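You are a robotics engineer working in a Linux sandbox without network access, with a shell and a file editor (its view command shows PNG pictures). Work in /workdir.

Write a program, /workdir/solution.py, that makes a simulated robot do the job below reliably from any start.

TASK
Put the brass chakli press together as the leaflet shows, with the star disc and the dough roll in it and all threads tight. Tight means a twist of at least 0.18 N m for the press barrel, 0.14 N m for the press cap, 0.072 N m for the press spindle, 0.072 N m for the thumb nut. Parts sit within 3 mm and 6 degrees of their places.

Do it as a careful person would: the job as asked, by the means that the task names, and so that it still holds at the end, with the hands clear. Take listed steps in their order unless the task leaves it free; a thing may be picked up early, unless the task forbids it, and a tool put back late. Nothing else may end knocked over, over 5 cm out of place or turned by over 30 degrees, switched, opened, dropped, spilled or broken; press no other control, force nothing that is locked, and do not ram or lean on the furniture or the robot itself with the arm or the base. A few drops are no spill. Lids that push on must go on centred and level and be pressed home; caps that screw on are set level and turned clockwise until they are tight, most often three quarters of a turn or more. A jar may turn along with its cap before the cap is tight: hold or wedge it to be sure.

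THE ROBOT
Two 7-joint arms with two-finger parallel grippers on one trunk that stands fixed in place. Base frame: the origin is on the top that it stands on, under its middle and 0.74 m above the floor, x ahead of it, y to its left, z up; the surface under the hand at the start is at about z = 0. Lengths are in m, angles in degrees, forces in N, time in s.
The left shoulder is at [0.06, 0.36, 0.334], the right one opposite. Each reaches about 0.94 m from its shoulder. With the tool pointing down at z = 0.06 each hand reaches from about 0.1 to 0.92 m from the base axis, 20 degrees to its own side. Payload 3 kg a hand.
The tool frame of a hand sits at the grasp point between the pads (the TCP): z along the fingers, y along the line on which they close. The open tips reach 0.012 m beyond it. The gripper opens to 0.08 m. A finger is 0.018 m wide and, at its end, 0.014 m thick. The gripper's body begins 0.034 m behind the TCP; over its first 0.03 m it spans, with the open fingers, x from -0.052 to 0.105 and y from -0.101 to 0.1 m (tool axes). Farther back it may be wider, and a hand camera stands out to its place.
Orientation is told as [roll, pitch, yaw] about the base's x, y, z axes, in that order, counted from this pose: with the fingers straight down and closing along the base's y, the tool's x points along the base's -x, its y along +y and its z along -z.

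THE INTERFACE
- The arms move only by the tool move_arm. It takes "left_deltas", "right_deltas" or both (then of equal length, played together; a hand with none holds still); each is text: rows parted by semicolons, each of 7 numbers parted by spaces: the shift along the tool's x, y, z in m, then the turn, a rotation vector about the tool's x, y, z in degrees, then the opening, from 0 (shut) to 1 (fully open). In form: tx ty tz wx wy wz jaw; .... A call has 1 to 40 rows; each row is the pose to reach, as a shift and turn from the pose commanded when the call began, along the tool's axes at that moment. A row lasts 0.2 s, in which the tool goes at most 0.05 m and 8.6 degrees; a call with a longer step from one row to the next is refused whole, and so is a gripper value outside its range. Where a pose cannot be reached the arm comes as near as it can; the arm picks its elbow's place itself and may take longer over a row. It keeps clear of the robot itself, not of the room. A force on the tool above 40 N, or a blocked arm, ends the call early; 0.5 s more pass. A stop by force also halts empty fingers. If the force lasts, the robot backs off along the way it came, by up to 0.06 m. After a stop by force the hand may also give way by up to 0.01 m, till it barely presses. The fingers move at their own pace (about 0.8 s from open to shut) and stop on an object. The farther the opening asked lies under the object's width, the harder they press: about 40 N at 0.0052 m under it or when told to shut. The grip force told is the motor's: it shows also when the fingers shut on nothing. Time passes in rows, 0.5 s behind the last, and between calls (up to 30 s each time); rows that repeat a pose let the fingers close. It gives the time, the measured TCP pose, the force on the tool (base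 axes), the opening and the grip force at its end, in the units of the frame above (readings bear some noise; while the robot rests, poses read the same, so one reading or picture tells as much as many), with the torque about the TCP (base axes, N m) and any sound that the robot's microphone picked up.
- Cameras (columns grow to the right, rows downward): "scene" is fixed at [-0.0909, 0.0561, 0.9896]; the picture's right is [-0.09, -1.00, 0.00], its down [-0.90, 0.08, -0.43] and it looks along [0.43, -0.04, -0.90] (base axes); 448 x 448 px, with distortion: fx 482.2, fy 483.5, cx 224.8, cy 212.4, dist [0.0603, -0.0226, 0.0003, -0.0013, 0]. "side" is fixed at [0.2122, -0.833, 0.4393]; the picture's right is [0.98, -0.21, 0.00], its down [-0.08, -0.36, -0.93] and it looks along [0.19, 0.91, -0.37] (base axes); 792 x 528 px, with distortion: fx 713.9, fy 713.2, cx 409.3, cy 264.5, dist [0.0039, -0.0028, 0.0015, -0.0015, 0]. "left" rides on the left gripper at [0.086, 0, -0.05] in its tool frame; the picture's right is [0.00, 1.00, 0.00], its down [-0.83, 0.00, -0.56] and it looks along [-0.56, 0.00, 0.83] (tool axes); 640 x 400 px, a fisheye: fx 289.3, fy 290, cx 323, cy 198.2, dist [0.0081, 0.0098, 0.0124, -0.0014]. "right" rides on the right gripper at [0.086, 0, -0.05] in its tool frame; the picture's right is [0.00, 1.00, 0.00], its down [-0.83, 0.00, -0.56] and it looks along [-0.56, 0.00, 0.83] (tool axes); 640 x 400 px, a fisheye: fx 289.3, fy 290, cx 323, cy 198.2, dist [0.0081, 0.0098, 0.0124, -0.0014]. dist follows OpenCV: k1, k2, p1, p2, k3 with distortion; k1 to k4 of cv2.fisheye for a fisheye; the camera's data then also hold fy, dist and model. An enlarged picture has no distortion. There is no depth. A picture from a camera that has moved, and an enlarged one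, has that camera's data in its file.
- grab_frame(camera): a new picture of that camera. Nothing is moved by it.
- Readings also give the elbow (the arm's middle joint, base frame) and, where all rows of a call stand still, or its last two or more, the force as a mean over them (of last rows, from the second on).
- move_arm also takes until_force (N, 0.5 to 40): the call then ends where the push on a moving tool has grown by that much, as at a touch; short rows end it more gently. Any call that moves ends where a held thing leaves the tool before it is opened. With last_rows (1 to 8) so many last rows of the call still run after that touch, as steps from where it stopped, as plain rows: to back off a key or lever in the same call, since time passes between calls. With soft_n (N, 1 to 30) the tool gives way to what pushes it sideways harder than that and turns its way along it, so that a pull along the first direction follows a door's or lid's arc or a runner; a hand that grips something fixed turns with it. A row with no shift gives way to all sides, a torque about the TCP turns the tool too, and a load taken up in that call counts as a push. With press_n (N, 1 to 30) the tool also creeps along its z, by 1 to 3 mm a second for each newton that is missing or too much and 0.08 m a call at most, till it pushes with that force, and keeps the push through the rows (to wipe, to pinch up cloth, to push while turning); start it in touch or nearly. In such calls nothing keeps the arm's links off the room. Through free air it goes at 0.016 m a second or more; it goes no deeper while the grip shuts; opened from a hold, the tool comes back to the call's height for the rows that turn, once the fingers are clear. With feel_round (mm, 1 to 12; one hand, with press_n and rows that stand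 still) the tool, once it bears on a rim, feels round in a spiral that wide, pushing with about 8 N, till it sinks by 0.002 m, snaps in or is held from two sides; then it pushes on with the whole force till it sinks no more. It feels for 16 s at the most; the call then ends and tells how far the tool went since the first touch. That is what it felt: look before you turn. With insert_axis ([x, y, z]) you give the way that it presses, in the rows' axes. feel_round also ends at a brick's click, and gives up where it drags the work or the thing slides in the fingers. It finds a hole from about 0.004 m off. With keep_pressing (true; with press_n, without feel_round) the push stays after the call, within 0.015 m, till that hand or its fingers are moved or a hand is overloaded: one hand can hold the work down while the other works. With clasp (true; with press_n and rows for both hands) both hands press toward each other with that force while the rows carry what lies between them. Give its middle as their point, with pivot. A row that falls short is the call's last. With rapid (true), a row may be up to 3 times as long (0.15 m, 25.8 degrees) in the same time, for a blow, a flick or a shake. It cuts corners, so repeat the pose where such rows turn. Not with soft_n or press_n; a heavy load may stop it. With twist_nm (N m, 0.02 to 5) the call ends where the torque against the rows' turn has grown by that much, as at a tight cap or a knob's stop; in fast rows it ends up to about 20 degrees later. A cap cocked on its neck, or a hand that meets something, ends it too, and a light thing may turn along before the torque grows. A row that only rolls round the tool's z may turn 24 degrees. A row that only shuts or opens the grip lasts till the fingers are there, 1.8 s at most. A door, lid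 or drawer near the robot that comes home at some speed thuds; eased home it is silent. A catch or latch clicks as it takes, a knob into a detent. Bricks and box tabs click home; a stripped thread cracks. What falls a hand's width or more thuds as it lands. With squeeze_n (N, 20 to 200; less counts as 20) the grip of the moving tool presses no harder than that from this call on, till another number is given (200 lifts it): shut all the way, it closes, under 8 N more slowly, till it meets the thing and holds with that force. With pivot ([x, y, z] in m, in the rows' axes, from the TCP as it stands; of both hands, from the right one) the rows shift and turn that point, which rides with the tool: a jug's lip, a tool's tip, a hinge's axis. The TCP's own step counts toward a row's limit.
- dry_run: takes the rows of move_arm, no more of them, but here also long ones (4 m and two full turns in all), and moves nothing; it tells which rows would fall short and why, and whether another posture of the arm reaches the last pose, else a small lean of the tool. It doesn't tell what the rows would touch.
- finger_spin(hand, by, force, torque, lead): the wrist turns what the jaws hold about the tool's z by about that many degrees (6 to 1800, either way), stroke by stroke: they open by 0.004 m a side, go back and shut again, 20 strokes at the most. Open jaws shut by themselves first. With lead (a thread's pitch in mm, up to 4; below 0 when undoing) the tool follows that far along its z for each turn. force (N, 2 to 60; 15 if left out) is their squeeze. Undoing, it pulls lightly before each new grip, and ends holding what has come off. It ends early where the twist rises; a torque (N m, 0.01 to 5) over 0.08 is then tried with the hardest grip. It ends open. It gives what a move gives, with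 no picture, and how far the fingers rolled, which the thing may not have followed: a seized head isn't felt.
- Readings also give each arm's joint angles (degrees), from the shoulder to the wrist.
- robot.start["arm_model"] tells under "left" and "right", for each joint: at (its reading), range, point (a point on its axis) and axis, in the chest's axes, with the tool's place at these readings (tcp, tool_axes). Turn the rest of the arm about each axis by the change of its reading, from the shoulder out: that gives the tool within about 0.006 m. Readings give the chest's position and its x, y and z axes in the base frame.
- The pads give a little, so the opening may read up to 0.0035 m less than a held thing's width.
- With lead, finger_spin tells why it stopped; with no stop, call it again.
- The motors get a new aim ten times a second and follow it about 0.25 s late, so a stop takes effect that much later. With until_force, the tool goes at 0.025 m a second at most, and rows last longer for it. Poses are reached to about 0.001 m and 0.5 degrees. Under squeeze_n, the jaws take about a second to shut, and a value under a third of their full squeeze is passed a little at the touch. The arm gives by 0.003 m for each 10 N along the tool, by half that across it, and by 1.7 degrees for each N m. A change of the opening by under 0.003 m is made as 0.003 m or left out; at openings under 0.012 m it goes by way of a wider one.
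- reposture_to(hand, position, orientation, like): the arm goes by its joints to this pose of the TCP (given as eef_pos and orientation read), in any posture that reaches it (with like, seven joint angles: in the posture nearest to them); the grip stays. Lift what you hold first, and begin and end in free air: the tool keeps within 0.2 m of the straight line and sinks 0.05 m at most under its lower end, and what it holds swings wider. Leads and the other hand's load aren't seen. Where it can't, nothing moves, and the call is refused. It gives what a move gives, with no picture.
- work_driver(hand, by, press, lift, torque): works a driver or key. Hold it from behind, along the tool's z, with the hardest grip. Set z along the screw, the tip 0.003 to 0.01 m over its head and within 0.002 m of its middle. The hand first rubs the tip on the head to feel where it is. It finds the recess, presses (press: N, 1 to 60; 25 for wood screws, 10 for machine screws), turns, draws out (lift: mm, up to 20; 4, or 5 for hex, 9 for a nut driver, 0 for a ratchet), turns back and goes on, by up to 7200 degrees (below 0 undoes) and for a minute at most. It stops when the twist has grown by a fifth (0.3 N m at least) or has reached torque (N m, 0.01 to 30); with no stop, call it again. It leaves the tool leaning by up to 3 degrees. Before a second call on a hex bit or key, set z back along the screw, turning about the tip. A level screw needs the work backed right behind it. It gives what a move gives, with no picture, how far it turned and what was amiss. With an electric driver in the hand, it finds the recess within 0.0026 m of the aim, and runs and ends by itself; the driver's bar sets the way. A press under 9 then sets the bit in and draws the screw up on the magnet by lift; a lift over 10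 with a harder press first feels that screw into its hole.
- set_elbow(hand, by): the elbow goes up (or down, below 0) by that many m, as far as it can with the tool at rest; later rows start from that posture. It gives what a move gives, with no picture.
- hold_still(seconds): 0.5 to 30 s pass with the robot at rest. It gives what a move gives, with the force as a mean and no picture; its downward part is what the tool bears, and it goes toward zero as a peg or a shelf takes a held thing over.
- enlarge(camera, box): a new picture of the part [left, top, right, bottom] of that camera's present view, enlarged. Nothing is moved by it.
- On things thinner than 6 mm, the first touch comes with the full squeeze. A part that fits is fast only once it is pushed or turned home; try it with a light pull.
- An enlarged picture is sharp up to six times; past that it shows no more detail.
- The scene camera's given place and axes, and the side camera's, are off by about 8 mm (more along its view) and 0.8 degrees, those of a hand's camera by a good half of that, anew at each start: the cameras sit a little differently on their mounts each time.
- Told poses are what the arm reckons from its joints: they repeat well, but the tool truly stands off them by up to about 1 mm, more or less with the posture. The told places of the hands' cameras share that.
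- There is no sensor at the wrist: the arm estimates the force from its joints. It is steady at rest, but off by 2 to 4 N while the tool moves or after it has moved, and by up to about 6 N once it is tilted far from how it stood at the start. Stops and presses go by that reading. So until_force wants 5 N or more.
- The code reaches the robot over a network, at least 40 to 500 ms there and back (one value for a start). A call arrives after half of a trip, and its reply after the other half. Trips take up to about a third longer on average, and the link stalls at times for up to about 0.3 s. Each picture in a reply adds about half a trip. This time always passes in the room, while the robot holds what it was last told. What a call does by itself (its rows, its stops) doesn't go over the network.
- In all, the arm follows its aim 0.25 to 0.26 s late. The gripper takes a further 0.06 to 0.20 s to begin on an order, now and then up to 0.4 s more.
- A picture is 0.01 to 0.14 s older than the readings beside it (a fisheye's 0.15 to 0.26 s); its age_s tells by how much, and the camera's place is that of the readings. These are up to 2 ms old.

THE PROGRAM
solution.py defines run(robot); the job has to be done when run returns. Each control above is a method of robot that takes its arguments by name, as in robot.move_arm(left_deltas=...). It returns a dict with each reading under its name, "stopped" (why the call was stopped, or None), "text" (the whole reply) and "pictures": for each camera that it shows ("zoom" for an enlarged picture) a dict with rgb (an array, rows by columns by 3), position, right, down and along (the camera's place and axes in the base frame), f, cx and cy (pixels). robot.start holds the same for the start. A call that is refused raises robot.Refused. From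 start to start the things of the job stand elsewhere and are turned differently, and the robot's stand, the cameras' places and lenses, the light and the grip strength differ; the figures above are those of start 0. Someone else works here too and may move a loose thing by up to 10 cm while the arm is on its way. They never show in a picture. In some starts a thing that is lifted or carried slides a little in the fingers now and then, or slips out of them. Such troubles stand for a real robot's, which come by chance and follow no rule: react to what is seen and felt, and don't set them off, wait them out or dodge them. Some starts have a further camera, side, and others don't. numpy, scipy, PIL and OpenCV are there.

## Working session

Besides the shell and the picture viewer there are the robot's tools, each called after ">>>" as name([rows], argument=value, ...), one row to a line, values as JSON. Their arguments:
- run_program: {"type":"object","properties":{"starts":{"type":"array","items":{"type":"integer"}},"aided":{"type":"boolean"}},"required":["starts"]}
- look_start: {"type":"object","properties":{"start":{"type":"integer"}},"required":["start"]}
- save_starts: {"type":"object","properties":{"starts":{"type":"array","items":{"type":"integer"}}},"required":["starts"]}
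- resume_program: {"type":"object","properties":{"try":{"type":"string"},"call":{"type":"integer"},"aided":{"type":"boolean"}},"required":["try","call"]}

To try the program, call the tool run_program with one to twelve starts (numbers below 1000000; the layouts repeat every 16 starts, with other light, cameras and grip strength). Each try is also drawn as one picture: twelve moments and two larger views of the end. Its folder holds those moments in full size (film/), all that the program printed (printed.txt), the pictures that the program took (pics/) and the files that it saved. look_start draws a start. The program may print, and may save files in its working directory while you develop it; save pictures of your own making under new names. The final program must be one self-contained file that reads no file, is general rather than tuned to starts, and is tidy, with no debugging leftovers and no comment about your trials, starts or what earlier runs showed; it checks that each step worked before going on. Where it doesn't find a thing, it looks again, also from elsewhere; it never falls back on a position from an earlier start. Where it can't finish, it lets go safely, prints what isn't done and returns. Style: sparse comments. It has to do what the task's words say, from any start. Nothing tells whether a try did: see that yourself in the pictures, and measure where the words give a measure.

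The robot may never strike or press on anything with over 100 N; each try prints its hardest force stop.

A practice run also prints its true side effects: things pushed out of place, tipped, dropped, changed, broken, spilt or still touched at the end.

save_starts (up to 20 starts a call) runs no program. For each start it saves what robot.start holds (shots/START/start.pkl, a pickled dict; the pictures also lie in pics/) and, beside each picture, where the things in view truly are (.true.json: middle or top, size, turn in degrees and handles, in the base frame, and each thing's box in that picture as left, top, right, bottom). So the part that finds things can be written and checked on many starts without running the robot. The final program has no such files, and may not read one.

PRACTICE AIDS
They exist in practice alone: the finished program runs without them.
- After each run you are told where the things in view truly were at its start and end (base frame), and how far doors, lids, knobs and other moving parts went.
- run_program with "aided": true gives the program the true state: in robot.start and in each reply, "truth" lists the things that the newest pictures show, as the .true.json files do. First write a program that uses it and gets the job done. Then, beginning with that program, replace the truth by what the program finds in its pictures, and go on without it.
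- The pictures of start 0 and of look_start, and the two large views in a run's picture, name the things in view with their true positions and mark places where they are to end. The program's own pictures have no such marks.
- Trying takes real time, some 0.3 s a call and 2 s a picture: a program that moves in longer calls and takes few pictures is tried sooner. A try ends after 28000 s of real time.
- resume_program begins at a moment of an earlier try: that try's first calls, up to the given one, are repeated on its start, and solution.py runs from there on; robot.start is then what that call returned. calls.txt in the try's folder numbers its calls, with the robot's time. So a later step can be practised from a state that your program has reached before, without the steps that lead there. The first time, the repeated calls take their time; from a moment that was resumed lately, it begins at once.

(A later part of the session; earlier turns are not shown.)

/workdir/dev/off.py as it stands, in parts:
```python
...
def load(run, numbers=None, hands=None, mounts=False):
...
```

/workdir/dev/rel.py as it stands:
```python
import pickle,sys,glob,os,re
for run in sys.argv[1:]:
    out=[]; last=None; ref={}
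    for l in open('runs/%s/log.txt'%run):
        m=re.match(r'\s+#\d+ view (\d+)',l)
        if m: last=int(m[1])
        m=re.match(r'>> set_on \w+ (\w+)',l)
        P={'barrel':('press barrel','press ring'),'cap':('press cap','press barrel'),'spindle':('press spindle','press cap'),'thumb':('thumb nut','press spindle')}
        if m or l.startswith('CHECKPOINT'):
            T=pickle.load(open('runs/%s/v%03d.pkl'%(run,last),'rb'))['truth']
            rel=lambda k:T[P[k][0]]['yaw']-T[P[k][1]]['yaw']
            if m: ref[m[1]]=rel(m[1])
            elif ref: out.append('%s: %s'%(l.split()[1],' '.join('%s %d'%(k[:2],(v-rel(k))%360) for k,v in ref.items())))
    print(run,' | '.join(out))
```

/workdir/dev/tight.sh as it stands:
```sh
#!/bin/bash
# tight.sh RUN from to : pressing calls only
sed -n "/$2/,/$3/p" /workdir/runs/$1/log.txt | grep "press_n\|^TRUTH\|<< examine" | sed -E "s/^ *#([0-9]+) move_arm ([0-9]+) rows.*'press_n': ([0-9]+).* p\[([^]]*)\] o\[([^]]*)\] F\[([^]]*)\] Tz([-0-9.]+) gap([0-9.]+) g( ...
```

```bash
cd /workdir && cat src/i_job.py
```

```text
# ---------------------------------------------------------------- knowing the table

LOOSE = (DISC, BARREL, DOUGH, PISTON, CAP, SPINDLE, CRANK, NUT)
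SURVEY_EYES = ((0.33, 0.42, 0.44), (0.5, 0.22, 0.44), (0.3, 0.02, 0.44))
ON_TABLE = ((0.02, 0.02, 0.0003), 0.05)
CLOSING_IN = np.r_[COARSE, FINE[3:]]


def spot_ring(views, low, high):
    """The likeliest place of the empty ring in each view, with a score."""
    found = []
    for view in views:
        plan = Plan([view], low, high, 3 * MM)
        found += plan.peaks([plan.match(RING, np.eye(4), [0.007], "brass", 0.006)], [np.eye(4)], 1, 0.03)
    return found


def variants(thing):
    """Other ways in which a part could lie and look much the same from afar."""
    shape, foot = thing.shape, thing.points[:, 2].min()
    if shape in (NUT, CRANK):
        rests = [(rest, yaw) for rest in shape.rests()
                 for yaw in ([0] if shape.turned and abs(rest[2, 2]) > 0.99 else range(0, 360, 60 if shape.turned else 180))]
        base = shift(*thing.middle[:2], foot) @ turn(EZ, heading(thing.where))
        return [thing] + [Thing(shape, base @ turn(EZ, yaw) @ rest) for rest, yaw in rests]
    return [thing]


def best_fit(fits):
    return max(fits, key=lambda t: t.quality)


class Scout:
    """Finds the things on the table and keeps track of them."""

    def __init__(self, robot):
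        readings = dict(robot.start)
        self.hands = [Hand(robot, name, readings) for name in HANDS]
        self.hands[0].other, self.hands[1].other = self.hands[::-1]
        self.room = Room(self.hands)
        self.busy = self.hands[0]

    def clear_the_view(self):
        for hand in self.hands:
            hand.opening = FULL_GAP
            hand.move(shift(z=max(0.0, 0.38 - hand.tool[2, 3])) @ hand.tool, pace=0.04)
        for hand in sorted(self.hands, key=lambda h: -h.side * h.tool[1, 3]):
            self.room.drive(hand, PARKED)

    def survey(self, hand, wide=None):
        """Views of one side of the table, from other places after each setback."""
        room, views, target = self.room, [], (0.3, hand.side * 0.22, 0)
        for x, y, z in SURVEY_EYES:
            eye = np.array((x, hand.side * y, z)) + 0.04 * room.whim(3) - 0.04 * room.whim(3)
            room.travel(hand, room.vantage(hand, [eye], target))
            hand.rest()
            views.append(hand.look(target, 0.25))
            if wide is not None:
                wide.append(hand.look(target, 1.0))
        return views

    def calibrate(self, hand, far):
        """Learns how the camera sits on the hand from views of the ring."""
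        seen = spot_ring(far, (0.1, -0.3), (0.46, 0.36))
        if not seen:
            raise Trouble("the ring is not in sight")
        place, views = max(seen, key=lambda s: s[0])[1][:3, 3], []
        for offset in ((0.03, hand.side * 0.07, 0.24), (0, 0, 0.125)):
            postures, cost = self.room.postures(hand, [[pointing_down(place + offset, -hand.side * 90)]])
            if not np.isfinite(cost[0]):
                raise Trouble(f"the {hand.name} hand cannot get over the ring")
            for roll in (-90, 0, 90)[::1 if not views else -1]:
                self.room.travel(hand, np.append(postures[0, 0, :6], hand.arm.easy[6] + roll))
                hand.rest()
                views.append(hand.look(place + (0, 0, 0.007), 0.05))
            seen = [where[:3, 3] for score, where in spot_ring(views, place[:2] - 0.06, place[:2] + 0.06) if score > 0.6]
            if len(seen) < len(views):
                raise Trouble("the ring is not where it was")
            place = np.mean(seen, axis=0)
        hand.mount = np.eye(4)
        ring = fit(Thing(RING, pose(place)), views, np.r_[12 * MM, COARSE], ON_TABLE, 0.15 * MM, calibrate=True)
        ring = fit(Thing(RING_FACE, ring.where), views, FINE[2:], ON_TABLE, 0.15 * MM, calibrate=True)
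        if ring.quality < 0.55:
            raise Trouble("the views of the ring do not agree")
        return Thing(RING, shift(*ring.where[:2, 3]), ring.quality)

    def take_stock(self, views, shapes):
        room = self.room
        plan = Plan(views, (0.07, -0.5), (0.56, 0.56), 2.5 * MM)
        plan.explain([room.leaflet, *room.press])
        found, chosen, wanted = [], [], [*shapes, DISC, DISC]
        for sought in (LOOSE[:-2], [CRANK], [NUT], LOOSE):
            for shape in sought:
                if wanted.count(shape) > sum(t.shape is shape and t.quality > 0.6 for t in chosen):
                    found += candidates(plan, shape, room.boards)
            chosen = choose(found, wanted, room.press)
            plan.explain([t for t in chosen if t.quality > 0.6])
            for view in views:
                view.others = [t for t in chosen if t.quality > 0.6]
        discs = sorted((t for t in chosen if t.shape is DISC), key=lambda t: -open_centre(t, views))
        for k, disc in enumerate(discs):
            if k or DISC not in shapes or open_centre(disc, views) < 0.4:
                disc.shape = SPARE
        room.things = [tidy_frame(t) for t in chosen]

    def get_to_know(self):
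        room, near, wide = self.room, [], []
        self.clear_the_view()
        for hand in self.hands:
            views = self.survey(hand, wide)
            learn_colours(hand, views)
            room.press = [self.calibrate(hand, views)]
            near += views
            self.busy = hand
        room.leaflet, room.boards = find_furniture(wide)
        self.take_stock(near, LOOSE)
        for thing in room.things:
            foot = shift(*thing.where[:2, 3], BOARD.height)
            if thing.shape in (DISC, SPARE) and thing.where[2, 3] > 0.017:
                room.stands.append(Thing(PEDESTAL, foot))
            if thing.shape is SPINDLE and lean(thing.where) < 10:
                room.stands.append(Thing(HOLDER, foot))

    def known(self, shape):
        for thing in self.room.things:
            if thing.shape is shape:
                return thing
        raise Trouble(f"the {shape.name} has not been found")

    def forget(self, shape):
        self.room.things = [t for t in self.room.things if t.shape is not shape]

    def note(self, thing):
        self.forget(thing.shape)
        self.room.things.append(tidy_frame(thing))
        return self.room.things[-1]

    def views_from(self, hand, postures, points, margin):
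        self.busy, views = hand, []
        for posture in postures:
            self.room.travel(hand, posture)
            hand.rest()
            views.append(self.room.look(hand, points(), margin))
        return views

    def close_views(self, hand, thing, margin=0.022, height=0.07):
        room = self.room
        poses = [pointing_down((*thing.middle[:2], thing.top + rise), yaw)
                 for rise in (height, height + 0.05) for yaw in range(0, 360, 40)]
        postures = room.circle(hand, poses, 100)
        if postures is None:
            eyes = thing.middle + np.vstack([ring_of(8, 0.1, 0.17), ring_of(8, 0.12, 0.26)])
            first = room.vantage(hand, eyes, thing.middle)
            taken = (hand.arm.forward(first)[0] @ LENS)[:3, 3]
            postures = first, room.vantage(hand, eyes[norm((eyes - taken)[:, :2]) > 0.1], thing.middle)
        return self.views_from(hand, postures, lambda: thing.points[::5], margin)

    def inspect(self, hand, thing):
        """Measures a part from near by, with the hand that is to take it."""
        views = self.close_views(hand, thing)
        if thing.shape is NUT:
            # Its outline is nearly a ball's, so it is fitted only in the ways in which it can rest.
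            fits = [judge(fit(t, views, CLOSING_IN, (0.01, (0.05, 0.05, 20))), views) for t in variants(thing)[1:]]
            best = max(fits, key=lambda t: t.quality + face_edges(t, views))
        else:
            best = best_fit(judge(fit(t, views, CLOSING_IN, (0.01, 20)), views) for t in variants(thing))
        if best.quality < 0.3:
            raise Trouble(f"the {thing.shape.name} is not where it was")
        if best.shape is BARREL and bead_lead(best, views) < 1:
            best = flipped(best)
        if best.shape is not SPINDLE and lean(best.where) < 6:
            flat = judge(fit(level(best), views, FINE[1:], (0.002, (0.02, 0.02, 5))), views)
            best = flat if flat.quality > best.quality - 0.1 else best
        return self.note(best), views

    def press_top(self):
        """What is built so far, as one thing whose origin is the ring's."""
        ring, *rest = self.room.press
        outer = [t for t in self.room.press if t.shape not in (DISC, DOUGH, PISTON)]
        if len(outer) == 1:
            return Thing(FULL_RING if rest else RING, ring.where.copy())
        shape = stack([(t.shape, t.where[2, 3] - ring.where[2, 3]) for t in outer])
        return Thing(shape, pose(ring.where[:3, 3]) @ turn(EZ, heading(rest[-1].where)))

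    def place_press(self, where):
        base = self.room.press[0].where[2, 3]
        for part in self.room.press:
            part.where = where @ shift(z=part.where[2, 3] - base)

    def locate_press(self, views, places=(), wobble=0.15 * MM):
        """Fits the press where it was last seen and at some other places."""
        press, slack = self.press_top(), ((0.01, 0.01, 0.001), (0.05, 0.05, 10))
        fits = [fit(Thing(press.shape, place), views, CLOSING_IN, slack, wobble) for place in (press.where, *places)]
        seen = max(fits, key=lambda t: t.quality + 0.1 * (t is fits[0]))
        if not press.shape.turned:
            seen = best_fit(fit(seen.spun(yaw), views, COARSE[2:5], slack, wobble) for yaw in range(0, 360, 12))
            seen = fit(seen, views, FINE, slack, wobble)
        if seen.quality < 0.3:
            raise Trouble("the press is not where it was")
        base = ground(self.room.boards, seen.where[:3, 3])
        self.place_press(shift(*seen.where[:2, 3], base) @ turn(EZ, heading(seen.where)))
        return seen

    def search_press(self, views):
        press = self.press_top()
        plan = Plan(views, press.where[:2, 3] - 0.16, press.where[:2, 3] + 0.16, 2.5 * MM)
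        heights = [z for z in (0.011, 0.03, 0.06, 0.09) if z < press.shape.height]
        peaks = plan.peaks([plan.match(press.shape, np.eye(4), heights, "brass", 0.006)], [np.eye(4)], 6, 0.03)
        places = [shift(z=ground(self.room.boards, where[:3, 3])) @ where for _, where in peaks
                  if all(norm((t.middle - where[:3, 3])[:2]) > 0.02 for t in self.room.things)]
        self.locate_press(views, places, 0.7 * MM)


# ---------------------------------------------------------------- taking things

LOAD_SLACK = {CRANK: ((0.0007, 0.001, 0.004), (0.7, 1.0, 2.0)), DOUGH: ((0.0005, 0.0005, 0.002), 0.01)}


class Porter(Scout):
    """Picks parts up, and stands those upright that lie otherwise."""

    def plan_pick(self, thing, hands):
        """A working grip if the part stands fit for one, else a plan to move it."""
        hands = {hand: 0.5 * (hand is not self.busy) for hand in hands}
        pick = working_pick(self.room, thing, hands)
        return (thing, pick, None, None) if pick else plan_move(self.room, thing, hands)

    def likely_hand(self, thing):
        if thing.shape is not NUT:
            with contextlib.suppress(Trouble):
                return self.plan_pick(thing, self.hands)[1].hand
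        workers = self.room.workers()
        return min(self.hands, key=lambda h: abs(norm((thing.middle - h.arm.shoulder)[:2]) - 0.55) + workers.get(h, 3) / 20)

    def pick_up(self, thing, pick, views):
        room, hand, shape = self.room, pick.hand, thing.shape
        hand.jaws(pick.opening)
        room.travel(hand, pick.postures[0])
        self.busy = hand
        hand.rest()
        view = room.look(hand, thing.points[::5], 0.012)
        again = fit(thing, [view], FINE, (0.002, 1))
        if again.quality < 0.3 or norm(again.middle - thing.middle) > 0.003:
            raise Trouble(f"the {shape.name} is not where it was")
        tilt = 0.02 if lean(thing.where) < 0.3 else 2
        thing = fit(thing, [view, *views[-2:]], FINE[2:], (0.002, (tilt, tilt, 2)))
        if shape is DISC and pick.grip.back == SKIM:
            hand.creep(thing.where @ pick.grip.where @ shift(z=5 * MM), 5.0)
        elif hand.creep(thing.where @ pick.grip.where):
            raise Trouble(f"the hand met something on its way to the {shape.name}")
        (hand.hug if shape is DOUGH else hand.grasp)(pick.grip.width)
        hand.pick, hand.load = pick, thing.moved(inverse(hand.tool))
        hand.load.where[1, 3] -= apply(hand.load.where, pick.grip.where[:3, 3])[1]
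        self.forget(shape)
        hand.move(shift(z=0.012) @ hand.tool, pace=0.006)
        hand.move(shift(z=0.058) @ hand.tool, pace=0.015)

    def measure_load(self, hand, views, least=0.25):
        """Finds how the load sits in the fingers, in which it may have slid down."""
        load, views = hand.load, [v.from_tool() for v in views]
        swing = 0.7 if hand.pick.rest is None else 5.0
        slack = LOAD_SLACK.get(load.shape, ((0.004, 0.001, 0.004), (0.7, swing, 0.7)))
        squeeze = np.diag([1, hand.gap / hand.pick.grip.width if load.shape is DOUGH else 1, 1, 1])
        down, fits = hand.tool[2, :3] * (-1, 0, -1), []
        for slide in np.array([0, 4, 8, 12]) * MM:
            seen = fit(load.moved(pose(slide * down) @ squeeze), views, np.r_[COARSE[2:4], FINE[1:]], slack, 0.05 * MM)
            fits.append(replace(seen, quality=seen.quality - 8 * slide))
        seen = best_fit(fits)
        if seen.quality >= 0.25:
            hand.load = load.moved(pose(seen.middle - load.middle)) if load.shape is DOUGH else seen
        elif hand.read("grip_force") < 0.4:
            hand.load = None
        if seen.quality < least or hand.load is None:
            raise Trouble(f"the {load.shape.name} is not in the hand as it was")

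    def let_down(self, hand, tool):
        hand.creep(shift(z=0.6 * MM) @ tool, 6.0)
        thing = hand.held
        hand.release(0.014, APPROACH)
        self.note(settled(self.room, thing))

    def set_down(self, hand, place, postures):
        self.room.travel(hand, postures[0])
        hand.rest()
        self.measure_load(hand, [self.room.look(hand, hand.held.points[::5], 0.012)])
        self.let_down(hand, place @ inverse(hand.load.where))

    def put_away(self, hand):
        """Sets the load down on a free spot, or else lowers it where it is."""
        held, pick = hand.held, replace(hand.pick, postures=[hand.joints])
        if pick.rest is None:
            pick.grip = replace(pick.grip, where=inverse(hand.load.where))
            pick.rest = grounded(held.shape, level(held).where)
        for _, place, postures in plan_set_down(self.room, pick, held)[:2]:
            try:
                self.room.travel(hand, postures[0])
            except Trouble:
                if hand.load is None:
                    raise
            else:
                return self.let_down(hand, place @ inverse(hand.load.where))
        self.let_down(hand, shift(z=-airborne(self.room.boards, hand.held)) @ hand.tool)

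    def fetch(self, shape):
        """Ends with the part lifted in a working grip."""
        for _ in range(5):
            hand = self.likely_hand(self.known(shape))
            hand.jaws(FULL_GAP)
            thing, views = self.inspect(hand, self.known(shape))
            thing, pick, place, postures = self.plan_pick(thing, self.hands)
            if pick.hand is not hand:
                pick.hand.jaws(FULL_GAP)
                thing, views = self.inspect(pick.hand, thing)
                thing, pick, place, postures = self.plan_pick(thing, [pick.hand])
            self.pick_up(thing, pick, views)
            if place is None:
                return
            self.set_down(pick.hand, place, postures)
        raise Trouble(f"the {shape.name} will not stand upright")
```

```bash
cd /workdir && python3 dev/rel.py 053_start9 053_start4 053_start5 053_start11 055_start2 055_start8 056_start7 056_start6 056_start12; for r in 053_start9 053_start4 053_start5 053_start11 055_start2 055_start8 056_start7 056_start6 056_start12; do echo $r $(grep -h "TWIST\|CHECKPOINT" runs/$r/log.txt | sed 's/CHECKPOINT \([a-z]*\).*/| \1/; s/TWIST //' ); done; grep CHECKPOINT runs/056_start12/log.txt; dev/tight.sh 056_start12 "CHECKPOINT star" "CHECKPOINT cap" | cut -c1-170
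```

```text
053_start9 barrel: ba 1 | dough: ba 1 | piston: ba 1 | cap: ba 9 ca 0 | spindle: ba 9 ca 0 sp 80 | crank: ba 9 ca 0 sp 79 | thumb: ba 11 ca 0 sp 80 th 66
053_start4 barrel: ba 4 | dough: ba 5 | piston: ba 5 | cap: ba 10 ca 0 | spindle: ba 11 ca 0 sp 45 | crank: ba 11 ca 0 sp 44 | thumb: ba 11 ca 0 sp 44 th 16
053_start5 barrel: ba 5 | dough: ba 6 | piston: ba 6 | cap: ba 10 ca 1 | spindle: ba 11 ca 1 sp 44 | crank: ba 11 ca 1 sp 42 | thumb: ba 11 ca 1 sp 45 th 14
053_start11 barrel: ba 4 | dough: ba 4 | piston: ba 4 | cap: ba 6 ca 359 | spindle: ba 5 ca 0 sp 46 | crank: ba 6 ca 359 sp 45 | thumb: ba 5 ca 0 sp 46 th 36
055_start2 barrel: ba 5 | dough: ba 5 | piston: ba 5 | cap: ba 12 ca 0 | spindle: ba 13 ca 0 sp 44 | crank: ba 13 ca 359 sp 44 | thumb: ba 12 ca 0 sp 44 th 52
055_start8 barrel: ba 6 | dough: ba 6 | piston: ba 6 | cap: ba 11 ca 0 | spindle: ba 12 ca 0 sp 44 | crank: ba 12 ca 0 sp 44 | thumb: ba 12 ca 0 sp 43 th 16
056_start7 barrel: ba 6 | dough: ba 6 | piston: ba 6 | cap: ba 13 ca 0 | spindle: ba 13 ca 0 sp 44 | crank: ba 13 ca 0 sp 43 | thumb: ba 14 ca 0 sp 43 th 29
056_start6 barrel: ba 5 | dough: ba 5 | piston: ba 5 | cap: ba 13 ca 0 | spindle: ba 13 ca 0 sp 45 | crank: ba 14 ca 0 sp 44 | thumb: ba 14 ca 0 sp 45 th 71
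056_start12 barrel: ba 3 | dough: ba 3 | piston: ba 3 | cap: ba 7 ca 0 | spindle: ba 8 ca 359 sp 45 | crank: ba 8 ca 0 sp 45 | thumb: ba 9 ca 0 sp 45 th 32
053_start9 | known | star P0 n8 0.020 P13 n3 0.129 P13 n2 0.146 P13 n3 0.011 P14 n2 0.091 P13 n2 0.105 P13 n2 0.090 P13 n2 0.130 | barrel | dough | piston P0 n8 -0.027 P24 n8 0.185 P0 n8 0.043 P24 n8 0.265 P0 n8 0.005 P24 n8 0.199 P0 n8 0.056 P0 n8 0.086 P24 n8 0.275 P24 n8 0.256 | cap P0 n8 0.053 P18 n8 0.216 P18 n1 0.128 P18 n8 0.191 | spindle | crank P0 n8 0.068 P11 n8 0.075 P11 n8 0.087 P11 n8 0.082 P11 n8 0.061 P11 n8 0.106 P0 n8 0.016 P11 n8 0.073 P11 n4 0.099 P11 n8 0.142 | thumb
053_start4 | known | star P0 n8 0.019 P19 n8 0.060 P19 n8 0.108 | barrel | dough | piston P0 n8 0.074 P24 n8 0.236 P24 n8 0.240 | cap P0 n8 0.006 P18 n8 0.163 P18 n8 0.157 | spindle | crank P0 n8 0.040 P11 n8 0.173 P11 n8 0.161 | thumb
053_start5 | known | star P0 n8 0.043 P22 n8 0.180 P23 n8 0.121 | barrel | dough | piston P0 n8 -0.040 P24 n8 0.184 P24 n8 0.205 | cap P0 n8 -0.030 P18 n8 0.159 P18 n8 0.137 | spindle | crank P0 n8 0.006 P11 n8 0.111 P11 n8 0.106 | thumb
053_start11 | known | star P0 n8 -0.028 P17 n8 0.142 P18 n8 0.135 | barrel | dough | piston P0 n8 0.051 P24 n8 0.335 P24 n8 0.210 | cap P0 n8 0.009 P18 n8 0.177 P18 n8 0.257 | spindle | crank P0 n8 0.036 P11 n8 0.087 P11 n8 0.161 | thumb
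055_start2 | known | star P0 n8 0.024 P21 n8 0.145 P21 n8 0.154 | barrel | dough | piston P0 n8 0.055 P29 n8 0.265 P29 n8 0.221 | cap P0 n8 -0.036 P18 n8 0.149 P18 n8 0.156 | spindle | crank P0 n8 0.103 P15 n8 0.180 P15 n8 0.194 | thumb
055_start8 | known | star P0 n8 0.024 P13 n8 0.075 P13 n8 0.105 | barrel | dough | piston P0 n8 -0.005 P29 n8 0.291 P29 n8 0.321 | cap P0 n8 0.035 P18 n8 0.195 P18 n3 0.117 P18 n8 0.192 | spindle | crank P0 n8 0.033 P12 n8 0.145 P12 n8 0.144 | thumb
056_start7 | known | star P0 n8 0.078 P18 n5 0.190 P19 n5 0.218 P18 n6 0.154 | barrel | dough | piston P0 n8 0.034 P29 n2 0.276 P29 n8 0.333 P29 n1 0.300 P29 n1 0.330 P29 n0 0.000 P29 n4 0.188 | cap P0 n8 0.004 P18 n8 0.172 P18 n8 0.184 | spindle | crank P0 n8 -0.045 P15 n8 0.149 P15 n8 0.148 | thumb
056_start6 | known | star P0 n8 0.014 P20 n8 0.159 P20 n8 0.152 | barrel | dough | piston P0 n8 -0.024 P29 n8 0.258 P29 n8 0.220 | cap P0 n8 -0.008 P18 n8 0.155 P18 n8 0.148 | spindle | crank P0 n8 0.048 P15 n8 0.125 P15 n8 0.141 | thumb
056_start12 | known | star P0 n8 0.068 P23 n8 0.133 P23 n1 0.101 P23 n5 0.090 P23 n4 0.169 P23 n5 0.184 P23 n5 0.104 P23 n6 0.171 | barrel | dough | piston P0 n8 0.020 P29 n8 0.197 P29 n8 0.185 | cap P0 n8 -0.033 P18 n8 0.145 P18 n8 0.171 | spindle | crank P0 n8 -0.036 P15 n8 0.091 P15 n8 0.102 | thumb
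CHECKPOINT known call 66 t 95.2
CHECKPOINT star call 109 t 153.4
CHECKPOINT barrel call 280 t 431.1
CHECKPOINT dough call 327 t 497.6
CHECKPOINT piston call 398 t 603.6
CHECKPOINT cap call 494 t 763.9
CHECKPOINT spindle call 614 t 969.1
CHECKPOINT crank call 664 t 1057.5
CHECKPOINT thumb call 795 t 1285.6
TRUTH ring [285, 30] t0 z[0, 14] | star disc [285, 31] t0 z[3, 5] | dough roll [279, 235] t0 z[8, 58] | piston [229, 332] t0 z[8, 41] | barrel [387, -121] t90 z[8, 58] | 
171 r32 P13 p 0.2848, 0.0306, 0.0893 o -0.3, 0.8, -23.1 F -0.6, 0.4, 9.8 T -0.02 0.0495 g44.9
177 r14 P13 p 0.2836, 0.031, 0.0874 o 0.0, -0.1, -17.9 F -2.2, 0.1, 12.9 T -0.03 0.0493 g45.3
183 r12 P13 p 0.2848, 0.0314, 0.086 o -0.1, 0.2, 29.7 F 1.8, 0.1, 13.0 T -0.20 0.0499 g44.3
198 r2 P12 p 0.2853, 0.0313, 0.0857 o 0.1, -0.1, -142.4 F -3.7, -4.8, 15.1 T -0.12 0.0491 g45.3
199 r4 P23 p 0.2855, 0.0312, 0.0856 o 0.1, 0.0, -172.5 F -0.3, -1.8, 23.2 T 0.06 0.0491 g45.2
200 r4 P23 p 0.2847, 0.0314, 0.0854 o 0.0, -0.1, 158.1 F 0.0, -2.0, 25.1 T -0.15 0.0491 g45.2
201 r4 P23 p 0.2849, 0.0322, 0.0854 o -0.1, 0.1, 127.9 F -1.0, 2.4, 24.0 T -0.23 0.0491 g44.8
202 r4 P23 p 0.2847, 0.0318, 0.0846 o -0.1, 0.2, 97.9 F 0.0, 2.0, 18.7 T -0.29 0.0491 g44.8
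203 r4 P23 p 0.2849, 0.031, 0.0843 o -0.2, 0.2, 68.1 F 2.3, -1.8, 21.4 T -0.14 0.0491 g44.2
204 r4 P23 p 0.2847, 0.0313, 0.0838 o 0.0, 0.1, 38.1 F -0.9, -0.8, 26.3 T -0.09 0.0491 g44.9
205 r4 P23 p 0.2843, 0.0316, 0.0829 o 0.0, -0.1, 7.8 F 0.6, 3.1, 15.8 T -0.20 0.0491 g44.7
206 r4 P23 p 0.2841, 0.031, 0.0824 o 0.0, -0.1, -21.9 F 4.2, 3.3, 15.5 T -0.03 0.0491 g44.9
212 r2 P12 p 0.284, 0.0314, 0.0867 o 0.0, 0.2, -147.5 F -4.0, -8.7, 21.3 T -0.12 0.0499 g45.0
213 r4 P23 p 0.2848, 0.0325, 0.086 o -0.2, 0.1, -177.4 F -1.9, 1.0, 20.8 T -0.10 0.0499 g44.7
214 r4 P23 p 0.2838, 0.0327, 0.0839 o 0.0, -0.3, 154.5 F 0.3, -0.3, 0.1 T -0.11 0.0493 g41.5
220 r2 P12 p 0.2844, 0.0333, 0.0865 o 0.2, -0.2, -138.5 F -0.7, -1.4, 10.7 T -0.09 0.0493 g44.7
221 r4 P23 p 0.285, 0.0342, 0.0858 o 0.0, 0.4, -168.3 F -2.9, -2.0, 21.3 T -0.10 0.0491 g44.5
222 r4 P23 p 0.2843, 0.0333, 0.0844 o -0.1, 0.5, 161.4 F 2.1, 0.0, 17.1 T -0.03 0.0491 g44.6
223 r4 P23 p 0.2842, 0.0329, 0.0834 o 0.0, 0.2, 131.6 F -1.6, -4.0, 21.4 T -0.09 0.0491 g44.1
224 r4 P23 p 0.2848, 0.0336, 0.0827 o 0.0, 0.1, 101.7 F 0.2, 1.4, 22.1 T -0.05 0.0491 g43.8
225 r4 P23 p 0.284, 0.0333, 0.082 o 0.0, 0.3, 71.7 F -2.6, 2.0, 19.7 T -0.19 0.0491 g44.7
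231 r2 P12 p 0.2842, 0.0336, 0.0861 o 0.0, -0.3, -144.2 F -4.9, -4.3, 16.8 T 0.08 0.0499 g45.5
232 r4 P23 p 0.2851, 0.0344, 0.085 o -0.2, -0.2, -173.8 F -1.4, -3.1, 23.1 T -0.30 0.0499 g45.4
233 r4 P23 p 0.2844, 0.0343, 0.0836 o 0.0, -0.5, 156.0 F 0.1, 2.4, 16.9 T -0.21 0.0495 g42.1
234 r4 P23 p 0.2845, 0.0347, 0.0826 o 0.0, -0.5, 126.0 F -2.7, -0.8, 24.6 T -0.17 0.0491 g40.7
235 r4 P23 p 0.2841, 0.0337, 0.0818 o -0.1, 0.0, 96.3 F -2.2, -0.3, 22.2 T 0.01 0.0491 g40.9
241 r2 P12 p 0.2845, 0.0338, 0.0861 o -0.1, -0.2, -144.3 F -0.8, -2.5, 10.5 T -0.12 0.0497 g44.9
242 r4 P23 p 0.2858, 0.0346, 0.0853 o -0.1, -0.1, -174.2 F 0.1, 1.0, 21.9 T -0.23 0.0495 g44.2
243 r4 P23 p 0.2846, 0.0347, 0.0833 o 0.0, 0.0, 156.0 F -0.7, -1.3, 20.6 T -0.13 0.0491 g41.3
244 r4 P23 p 0.2847, 0.0348, 0.0828 o -0.1, 0.2, 125.7 F -2.0, 0.9, 23.2 T -0.27 0.0491 g41.6
245 r4 P23 p 0.2844, 0.0344, 0.0823 o -0.1, 0.3, 95.9 F 2.6, -1.1, 23.4 T -0.18 0.0491 g41.0
246 r4 P23 p 0.2841, 0.0347, 0.0809 o -0.1, 0.4, 65.9 F 1.2, 1.9, 18.5 T -0.11 0.0491 g41.2
252 r2 P12 p 0.2837, 0.0351, 0.086 o 0.0, -0.2, -147.2 F -0.4, -5.4, 13.1 T -0.07 0.0499 g45.7
253 r4 P23 p 0.2841, 0.036, 0.0855 o -0.1, -0.1, -177.0 F 0.9, 3.4, 20.1 T -0.01 0.0499 g44.8
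254 r4 P23 p 0.284, 0.0358, 0.0848 o 0.0, -0.3, 152.9 F -2.7, 0.3, 21.6 T -0.26 0.0499 g45.4
255 r4 P23 p 0.2849, 0.0359, 0.0835 o 0.0, -0.4, 122.7 F -2.3, 0.3, 22.2 T -0.20 0.0499 g44.7
256 r4 P23 p 0.284, 0.0365, 0.0827 o -0.1, -0.3, 92.8 F -3.2, 2.3, 24.8 T -0.08 0.0497 g43.4
257 r4 P23 p 0.2836, 0.0354, 0.0808 o -0.1, 0.2, 63.0 F -1.8, 1.7, 14.0 T 0.03 0.0491 g40.5
263 r2 P12 p 0.2838, 0.0349, 0.0859 o 0.1, -0.1, -148.1 F -3.3, -4.2, 14.4 T 0.00 0.0499 g44.6
264 r4 P23 p 0.2848, 0.0358, 0.0851 o 0.0, 0.1, -178.1 F 2.6, 1.3, 18.9 T -0.15 0.0499 g45.1
265 r4 P23 p 0.2845, 0.0356, 0.0843 o -0.2, 0.1, 152.1 F 0.8, 4.3, 17.7 T -0.04 0.0499 g44.6
266 r4 P23 p 0.2836, 0.0349, 0.0832 o -0.1, -0.1, 122.3 F -2.3, -6.0, 29.1 T -0.43 0.0499 g45.2
267 r4 P23 p 0.2837, 0.034, 0.0821 o -0.2, 0.1, 91.9 F -2.3, -2.7, 22.8 T -0.03 0.0499 g44.5
268 r4 P23 p 0.2836, 0.0344, 0.082 o -0.2, 0.1, 62.1 F -1.1, -0.5, 21.0 T -0.19 0.0497 g44.3
269 r4 P23 p 0.2838, 0.0342, 0.0811 o -0.2, 0.1, 32.2 F 3.2, 2.7, 16.3 T -0.19 0.0495 g42.9
<< examine 0.4s barrel     foot [284.2  34.8   5.1] lean 0.0 axis [-0.  0.  1.] head 2.7 q 0.85
TRUTH ring [284, 34] t0 z[0, 14] | star disc [283, 34] t0 z[3, 5] | dough roll [279, 235] t0 z[8, 58] | piston [229, 332] t0 z[8, 41] | barrel [284, 34] t0 z[5, 95] | cap
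<< examine 0.3s dough roll foot [283.9  34.8   3. ] lean 0.0 axis [0. 0. 1.] head 0.0 q 0.59
TRUTH ring [284, 34] t0 z[0, 14] | star disc [283, 34] t0 z[3, 5] | dough roll [284, 34] t0 z[5, 55] | piston [229, 332] t0 z[8, 41] | barrel [284, 34] t0 z[5, 95] | cap 
<< examine 0.3s piston     foot [283.8  35.   56.1] lean 0.0 axis [0. 0. 1.] head 0.0 q 0.44
TRUTH ring [284, 34] t0 z[0, 14] | star disc [283, 34] t0 z[3, 5] | dough roll [284, 34] t0 z[5, 55] | piston [284, 35] t0 z[55, 88] | barrel [284, 34] t0 z[5, 95] | cap 
433 r32 P12 p 0.283, 0.0345, 0.1133 o 0.0, 0.9, 134.0 F 0.7, -0.6, 11.9 T -0.10 0.0211 g44.9
439 r14 P12 p 0.2825, 0.0348, 0.1124 o -0.2, 0.6, 141.0 F 1.0, 3.2, 14.9 T 0.10 0.0207 g44.9
445 r12 P12 p 0.2795, 0.0376, 0.1125 o -0.1, -0.1, -166.1 F 0.3, -3.2, 7.9 T 0.02 0.0211 g45.1
460 r2 P15 p 0.279, 0.0376, 0.1125 o -0.2, 0.0, -1.2 F -5.1, 5.0, 23.6 T 0.01 0.0213 g45.1
461 r4 P29 p 0.279, 0.0377, 0.1122 o 0.0, -0.3, -31.3 F -0.8, 5.0, 30.6 T 0.00 0.0213 g45.4
462 r4 P29 p 0.2791, 0.0379, 0.112 o 0.0, -0.1, -60.9 F -1.8, -0.1, 30.3 T -0.12 0.0213 g45.3
463 r4 P29 p 0.2793, 0.0379, 0.112 o 0.1, 0.0, -91.0 F 2.0, 0.2, 27.7 T -0.04 0.0209 g44.8
464 r4 P29 p 0.2798, 0.038, 0.1118 o 0.0, -0.2, -120.4 F -1.9, 0.0, 30.5 T -0.23 0.0207 g44.8
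465 r4 P29 p 0.2794, 0.0381, 0.1118 o 0.0, -0.2, -150.4 F -2.4, 2.3, 28.2 T -0.22 0.0207 g44.8
466 r4 P29 p 0.2792, 0.0378, 0.1118 o 0.0, -0.1, -179.9 F -2.3, 1.4, 30.5 T -0.25 0.0207 g45.0
467 r4 P29 p 0.2793, 0.0381, 0.1118 o 0.0, 0.0, 150.3 F -1.7, 1.1, 29.9 T -0.39 0.0207 g45.2
468 r4 P29 p 0.279, 0.0376, 0.1118 o 0.0, 0.1, 120.5 F 0.2, 0.0, 28.0 T -0.33 0.0207 g45.3
474 r2 P15 p 0.2795, 0.0377, 0.1112 o 0.0, -0.3, 11.4 F -0.3, 8.7, 21.0 T 0.04 0.0207 g45.1
475 r4 P29 p 0.2795, 0.038, 0.1102 o 0.0, -0.3, -18.0 F -2.1, 2.2, 29.5 T -0.29 0.0207 g45.4
476 r4 P29 p 0.2796, 0.0378, 0.1102 o 0.0, -0.1, -47.8 F -0.6, 1.0, 28.7 T -0.20 0.0207 g45.4
477 r4 P29 p 0.2793, 0.038, 0.1101 o 0.0, -0.1, -77.8 F -0.8, 2.2, 26.5 T -0.13 0.0207 g44.7
478 r4 P29 p 0.2791, 0.0384, 0.1101 o 0.0, 0.0, -107.2 F -1.3, -0.8, 29.6 T -0.01 0.0207 g45.2
479 r4 P29 p 0.2792, 0.0384, 0.1101 o -0.1, 0.1, -137.0 F -1.6, -0.4, 29.1 T -0.40 0.0207 g44.4
480 r4 P29 p 0.2791, 0.0385, 0.1101 o -0.1, 0.0, -166.6 F -2.4, 1.0, 33.4 T -0.23 0.0209 g45.2
481 r4 P29 p 0.2784, 0.0391, 0.1099 o -0.1, -0.1, 163.5 F -2.8, 2.6, 29.1 T -0.09 0.0209 g45.1
482 r4 P29 p 0.2775, 0.0398, 0.11 o 0.0, -0.1, 133.6 F -2.6, 0.6, 27.7 T -0.13 0.0207 g45.4
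<< examine 0.5s cap        foot [278.   39.4  84.9] lean 0.0 axis [-0. -0.  1.] head -1.2 q 0.95
```

```bash
cd /workdir && cat dev/ed.py dev/mk.sh dev/par.sh; sed -n 1,136p src/d_shapes.py; python3 - <<'E'
import pickle
T=pickle.load(open('runs/056_start12/state_cap.pkl','rb'))['truth']
for k in ('press ring','press barrel','press cap'): print(T[k])
E
```

```text
def sub(f, a, b, n=1):
    f='/workdir/'+f; s=open(f).read(); assert a in s, (f,a); open(f,'w').write(s.replace(a,b,n))
def cut(f, a, b, new):
    f='/workdir/'+f; s=open(f).read(); i=s.index(a); j=s.index(b,i) if b else len(s); open(f,'w').write(s[:i]+new+s[j:])
#!/bin/bash
cd /workdir; cat src/*.py dev/dbg.py "$@" > solution.py; python3 -m py_compile solution.py && date
#!/bin/bash
# par.sh script : runs it on all 16 layouts on two cores
cd /workdir; export OMP_NUM_THREADS=1 OPENBLAS_NUM_THREADS=1
python3 $1 0 1 2 3 4 5 6 7 > /tmp/pa1.txt 2>&1 & python3 $1 8 9 10 11 12 13 14 15 > /tmp/pa2.txt 2>&1; wait; cat /tmp/pa1.txt /tmp/pa2.txt


# ---------------------------------------------------------------- the things

def lathe(*profile, x=0.0, sides=60):
    """A convex turned piece from (radius, height) pairs in mm."""
    a = np.linspace(0, 2 * np.pi, sides, endpoint=False)
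    rings = [np.column_stack([x + r * np.cos(a), r * np.sin(a), np.full(sides, z)]) for r, z in profile]
    return np.vstack(rings) * MM, True


def slab(corners, low, high, rounding=0.0):
    a = np.linspace(0, 2 * np.pi, 24 if rounding else 1, endpoint=False)
    rim = (np.array(corners)[:, None] + rounding * np.column_stack([np.cos(a), np.sin(a)])).reshape(-1, 2)
    rim = cv2.convexHull(rim.astype(np.float32))[:, 0]
    return np.vstack([np.column_stack([rim, np.full(len(rim), z)]) for z in (low, high)]) * MM, False


def oblong(x, y):
    return [(x, y), (-x, y), (-x, -y), (x, -y)]


class Shape:
    """A union of convex pieces. Its origin is the middle of its foot and z is its axis.

    With bright, only so many of the pieces have a colour whose edge can be told.
    """

    def __init__(self, name, pieces, middle, bore=(), tint="brass", turned=True, members=(), bright=None):
        self.name, self.tint, self.turned, self.solids = name, tint, turned, pieces
        self.members, self.bright = (self, *members), bright
        self.pieces = [points for points, _ in pieces]
        self.bore = [points for points, _ in bore]
        self.points = np.vstack(self.pieces)
        self.middle = np.array(middle) * MM
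        self.height = self.points[:, 2].max()
        self.reach = norm(self.points - self.middle).max()
        self.blocks = [((p.max(0) + p.min(0)) / 2, (p.max(0) - p.min(0)) / 2, is_round) for p, is_round in pieces]

    def distance(self, points, pieces=None):
        nearest = np.inf
        for centre, half, is_round in self.blocks[:pieces]:
            d = np.abs(points - centre)
            if is_round:
                d, half = np.stack([np.hypot(d[..., 0], d[..., 1]), d[..., 2]], axis=-1), half[1:]
            d = d - half
            nearest = np.minimum(nearest, norm(np.maximum(d, 0)) + np.minimum(d.max(axis=-1), 0))
        return nearest

    def rests(self):
        """The poses in which it lies still on the plane z = 0, with its middle over the origin."""
        found = []
        tilts = np.arange(0.0, 360.0, 1.0)
        heights = np.array([-apply(turn(EX, t), self.points - self.middle)[:, 2].min() for t in tilts])
        for k, tilt in enumerate(tilts):
            around = heights[np.arange(k - 8, k + 9) % len(tilts)]
            if heights[k] <= around.min() and min(around[0], around[-1]) > heights[k] + 0.05 * MM:
                if tilt <= 180 or not self.turned:
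                    found.append(shift(z=heights[k]) @ turn(EX, tilt) @ pose(-self.middle))
        return found


RING = Shape("ring", [lathe((28.4, 0), (29, 0.6), (29, 13.4), (28.4, 14))], (0, 0, 6),
             bore=[lathe((19, 0)), lathe((19, 3)), lathe((25.5, 13.5))])
RING_FACE = Shape("ring", [lathe((29, 13.4), (28.4, 14))], (0, 0, 6), bore=[lathe((19, 3))], tint="lit",
                  members=[RING])
DISC = Shape("star disc", [lathe((24, 0), (24, 2))], (0, 0, 1))
FULL_RING = Shape("ring", RING.solids, (0, 0, 6), members=[RING, DISC])
SPARE = Shape("spare disc", DISC.solids, (0, 0, 1))
BARREL = Shape("barrel", [lathe((24.6, 0), (25, 8), (25, 82), (24.6, 90))], (0, 0, 45))
BORE = 22 * MM
DOUGH = Shape("dough roll", [lathe((17.5, 0), (19.5, 2.6), (20.4, 25), (19.5, 47.3), (17.8, 49.6))],
              (0, 0, 25), tint="dough")
PISTON = Shape("piston", [lathe((21.5, 0), (21.5, 2.4), (7, 4)), lathe((7, 4), (7, 31.5), (6, 32.5), sides=36)],
               (0, 0, 8.5))
CAP = Shape("cap", [lathe((29, 0), (29, 11.5), (27.5, 13)), lathe((11, 13), (11, 27), sides=36)], (0, 0, 11))
SPINDLE_HEAD = [lathe((9, 70), (9, 82), sides=36), lathe((4.96, 82), (4.96, 94), sides=24),
                lathe((3, 94), (3, 101), (2, 102.5), sides=24)]
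SPINDLE = Shape("spindle", [lathe((4.9, 0), (4.9, 70), sides=24), *SPINDLE_HEAD], (0, 0, 56))
KNOB_PIECE = lathe((6, 8), (8.3, 13.5), (9, 37), (8.3, 40.5), (6, 43), x=60, sides=36)
CRANK = Shape("crank", [slab([(x, side * y) for side in (-1, 1) for x, y in ((-5, 6.4), (11, 6), (62, 2.4))], 0, 8, 5),
                        lathe((9.9, 8), (9.9, 11.2), (9.1, 12), sides=36), KNOB_PIECE], (28, 0, 7),
              turned=False, bright=2)
KNOB = Shape("knob", [KNOB_PIECE], (60, 0, 25), members=[CRANK])
NUT = Shape("thumb nut", [lathe((8, 0), (8, 4.2), sides=36), lathe((11.5, 4.2), (11.5, 12.8), (8.9, 17), sides=36)],
            (0, 0, 9.5))

BOARD = Shape("board", [slab(oblong(100, 95), 0, 8, 15)], (0, 0, 4), tint="white", turned=False)
HOLDER = Shape("holder", [lathe((17, 0), (15, 36))], (0, 0, 18), tint="white")
PEDESTAL = Shape("pedestal", [lathe((14, 0), (14, 14))], (0, 0, 7), tint="white")
LEAFLET = Shape("leaflet", [(np.array([(x, y, z) for y in (-0.21, 0.21)
                                       for x, z in ((0, 0), (0.193, 0), (0.19, 0.265))]), False)],
                (96, 0, 0), tint="white", turned=False)
LEAFLET_SLOPE = unit((-0.265, 0, 0.187))


def stack(parts):
    """One shape for parts that stand on a common axis, given with the heights of their feet."""
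    solids = [(points + (0, 0, height), is_round) for shape, height in parts
              for points, is_round in shape.solids[:shape.bright]]
    top = max(points[:, 2].max() for points, _ in solids)
    shapes = [shape for shape, _ in parts]
    return Shape("press", solids, (0, 0, top / 2 / MM), turned=CRANK not in shapes, members=[*shapes, DISC, DOUGH, PISTON])


@dataclass(eq=False)
class Thing:
    shape: Shape
    where: np.ndarray
    quality: float = 0.0

    @property
    def middle(self):
        return apply(self.where, self.shape.middle)

    @property
    def points(self):
        return apply(self.where, self.shape.points)

    @property
    def top(self):
        return self.points[:, 2].max()

    def moved(self, change):
        return replace(self, where=change @ self.where)

    def spun(self, degrees):
        return replace(self, where=self.where @ turn(EZ, degrees))

    def turned(self, axis, degrees):
        return self.moved(pose(self.middle) @ turn(axis, degrees) @ pose(-self.middle))

    def distance(self, points):
        local = apply(inverse(self.where), points)
        d = self.shape.distance(local)
        return np.maximum(d, local @ LEAFLET_SLOPE) if self.shape is LEAFLET else d
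{'name': 'press ring', 'centre': [0.278, 0.039, 0.007], 'size': [0.058, 0.058, 0.014], 'yaw': -3.0, 'tilt': 0, 'foot_top_z': [0.0, 0.014]}
{'name': 'press barrel', 'centre': [0.278, 0.039, 0.05], 'size': [0.05, 0.05, 0.09], 'yaw': 147.0, 'tilt': 0, 'foot_top_z': [0.005, 0.095]}
{'name': 'press cap', 'centre': [0.278, 0.039, 0.099], 'size': [0.058, 0.058, 0.027], 'yaw': -118.0, 'tilt': 0, 'foot_top_z': [0.085, 0.112]}
```

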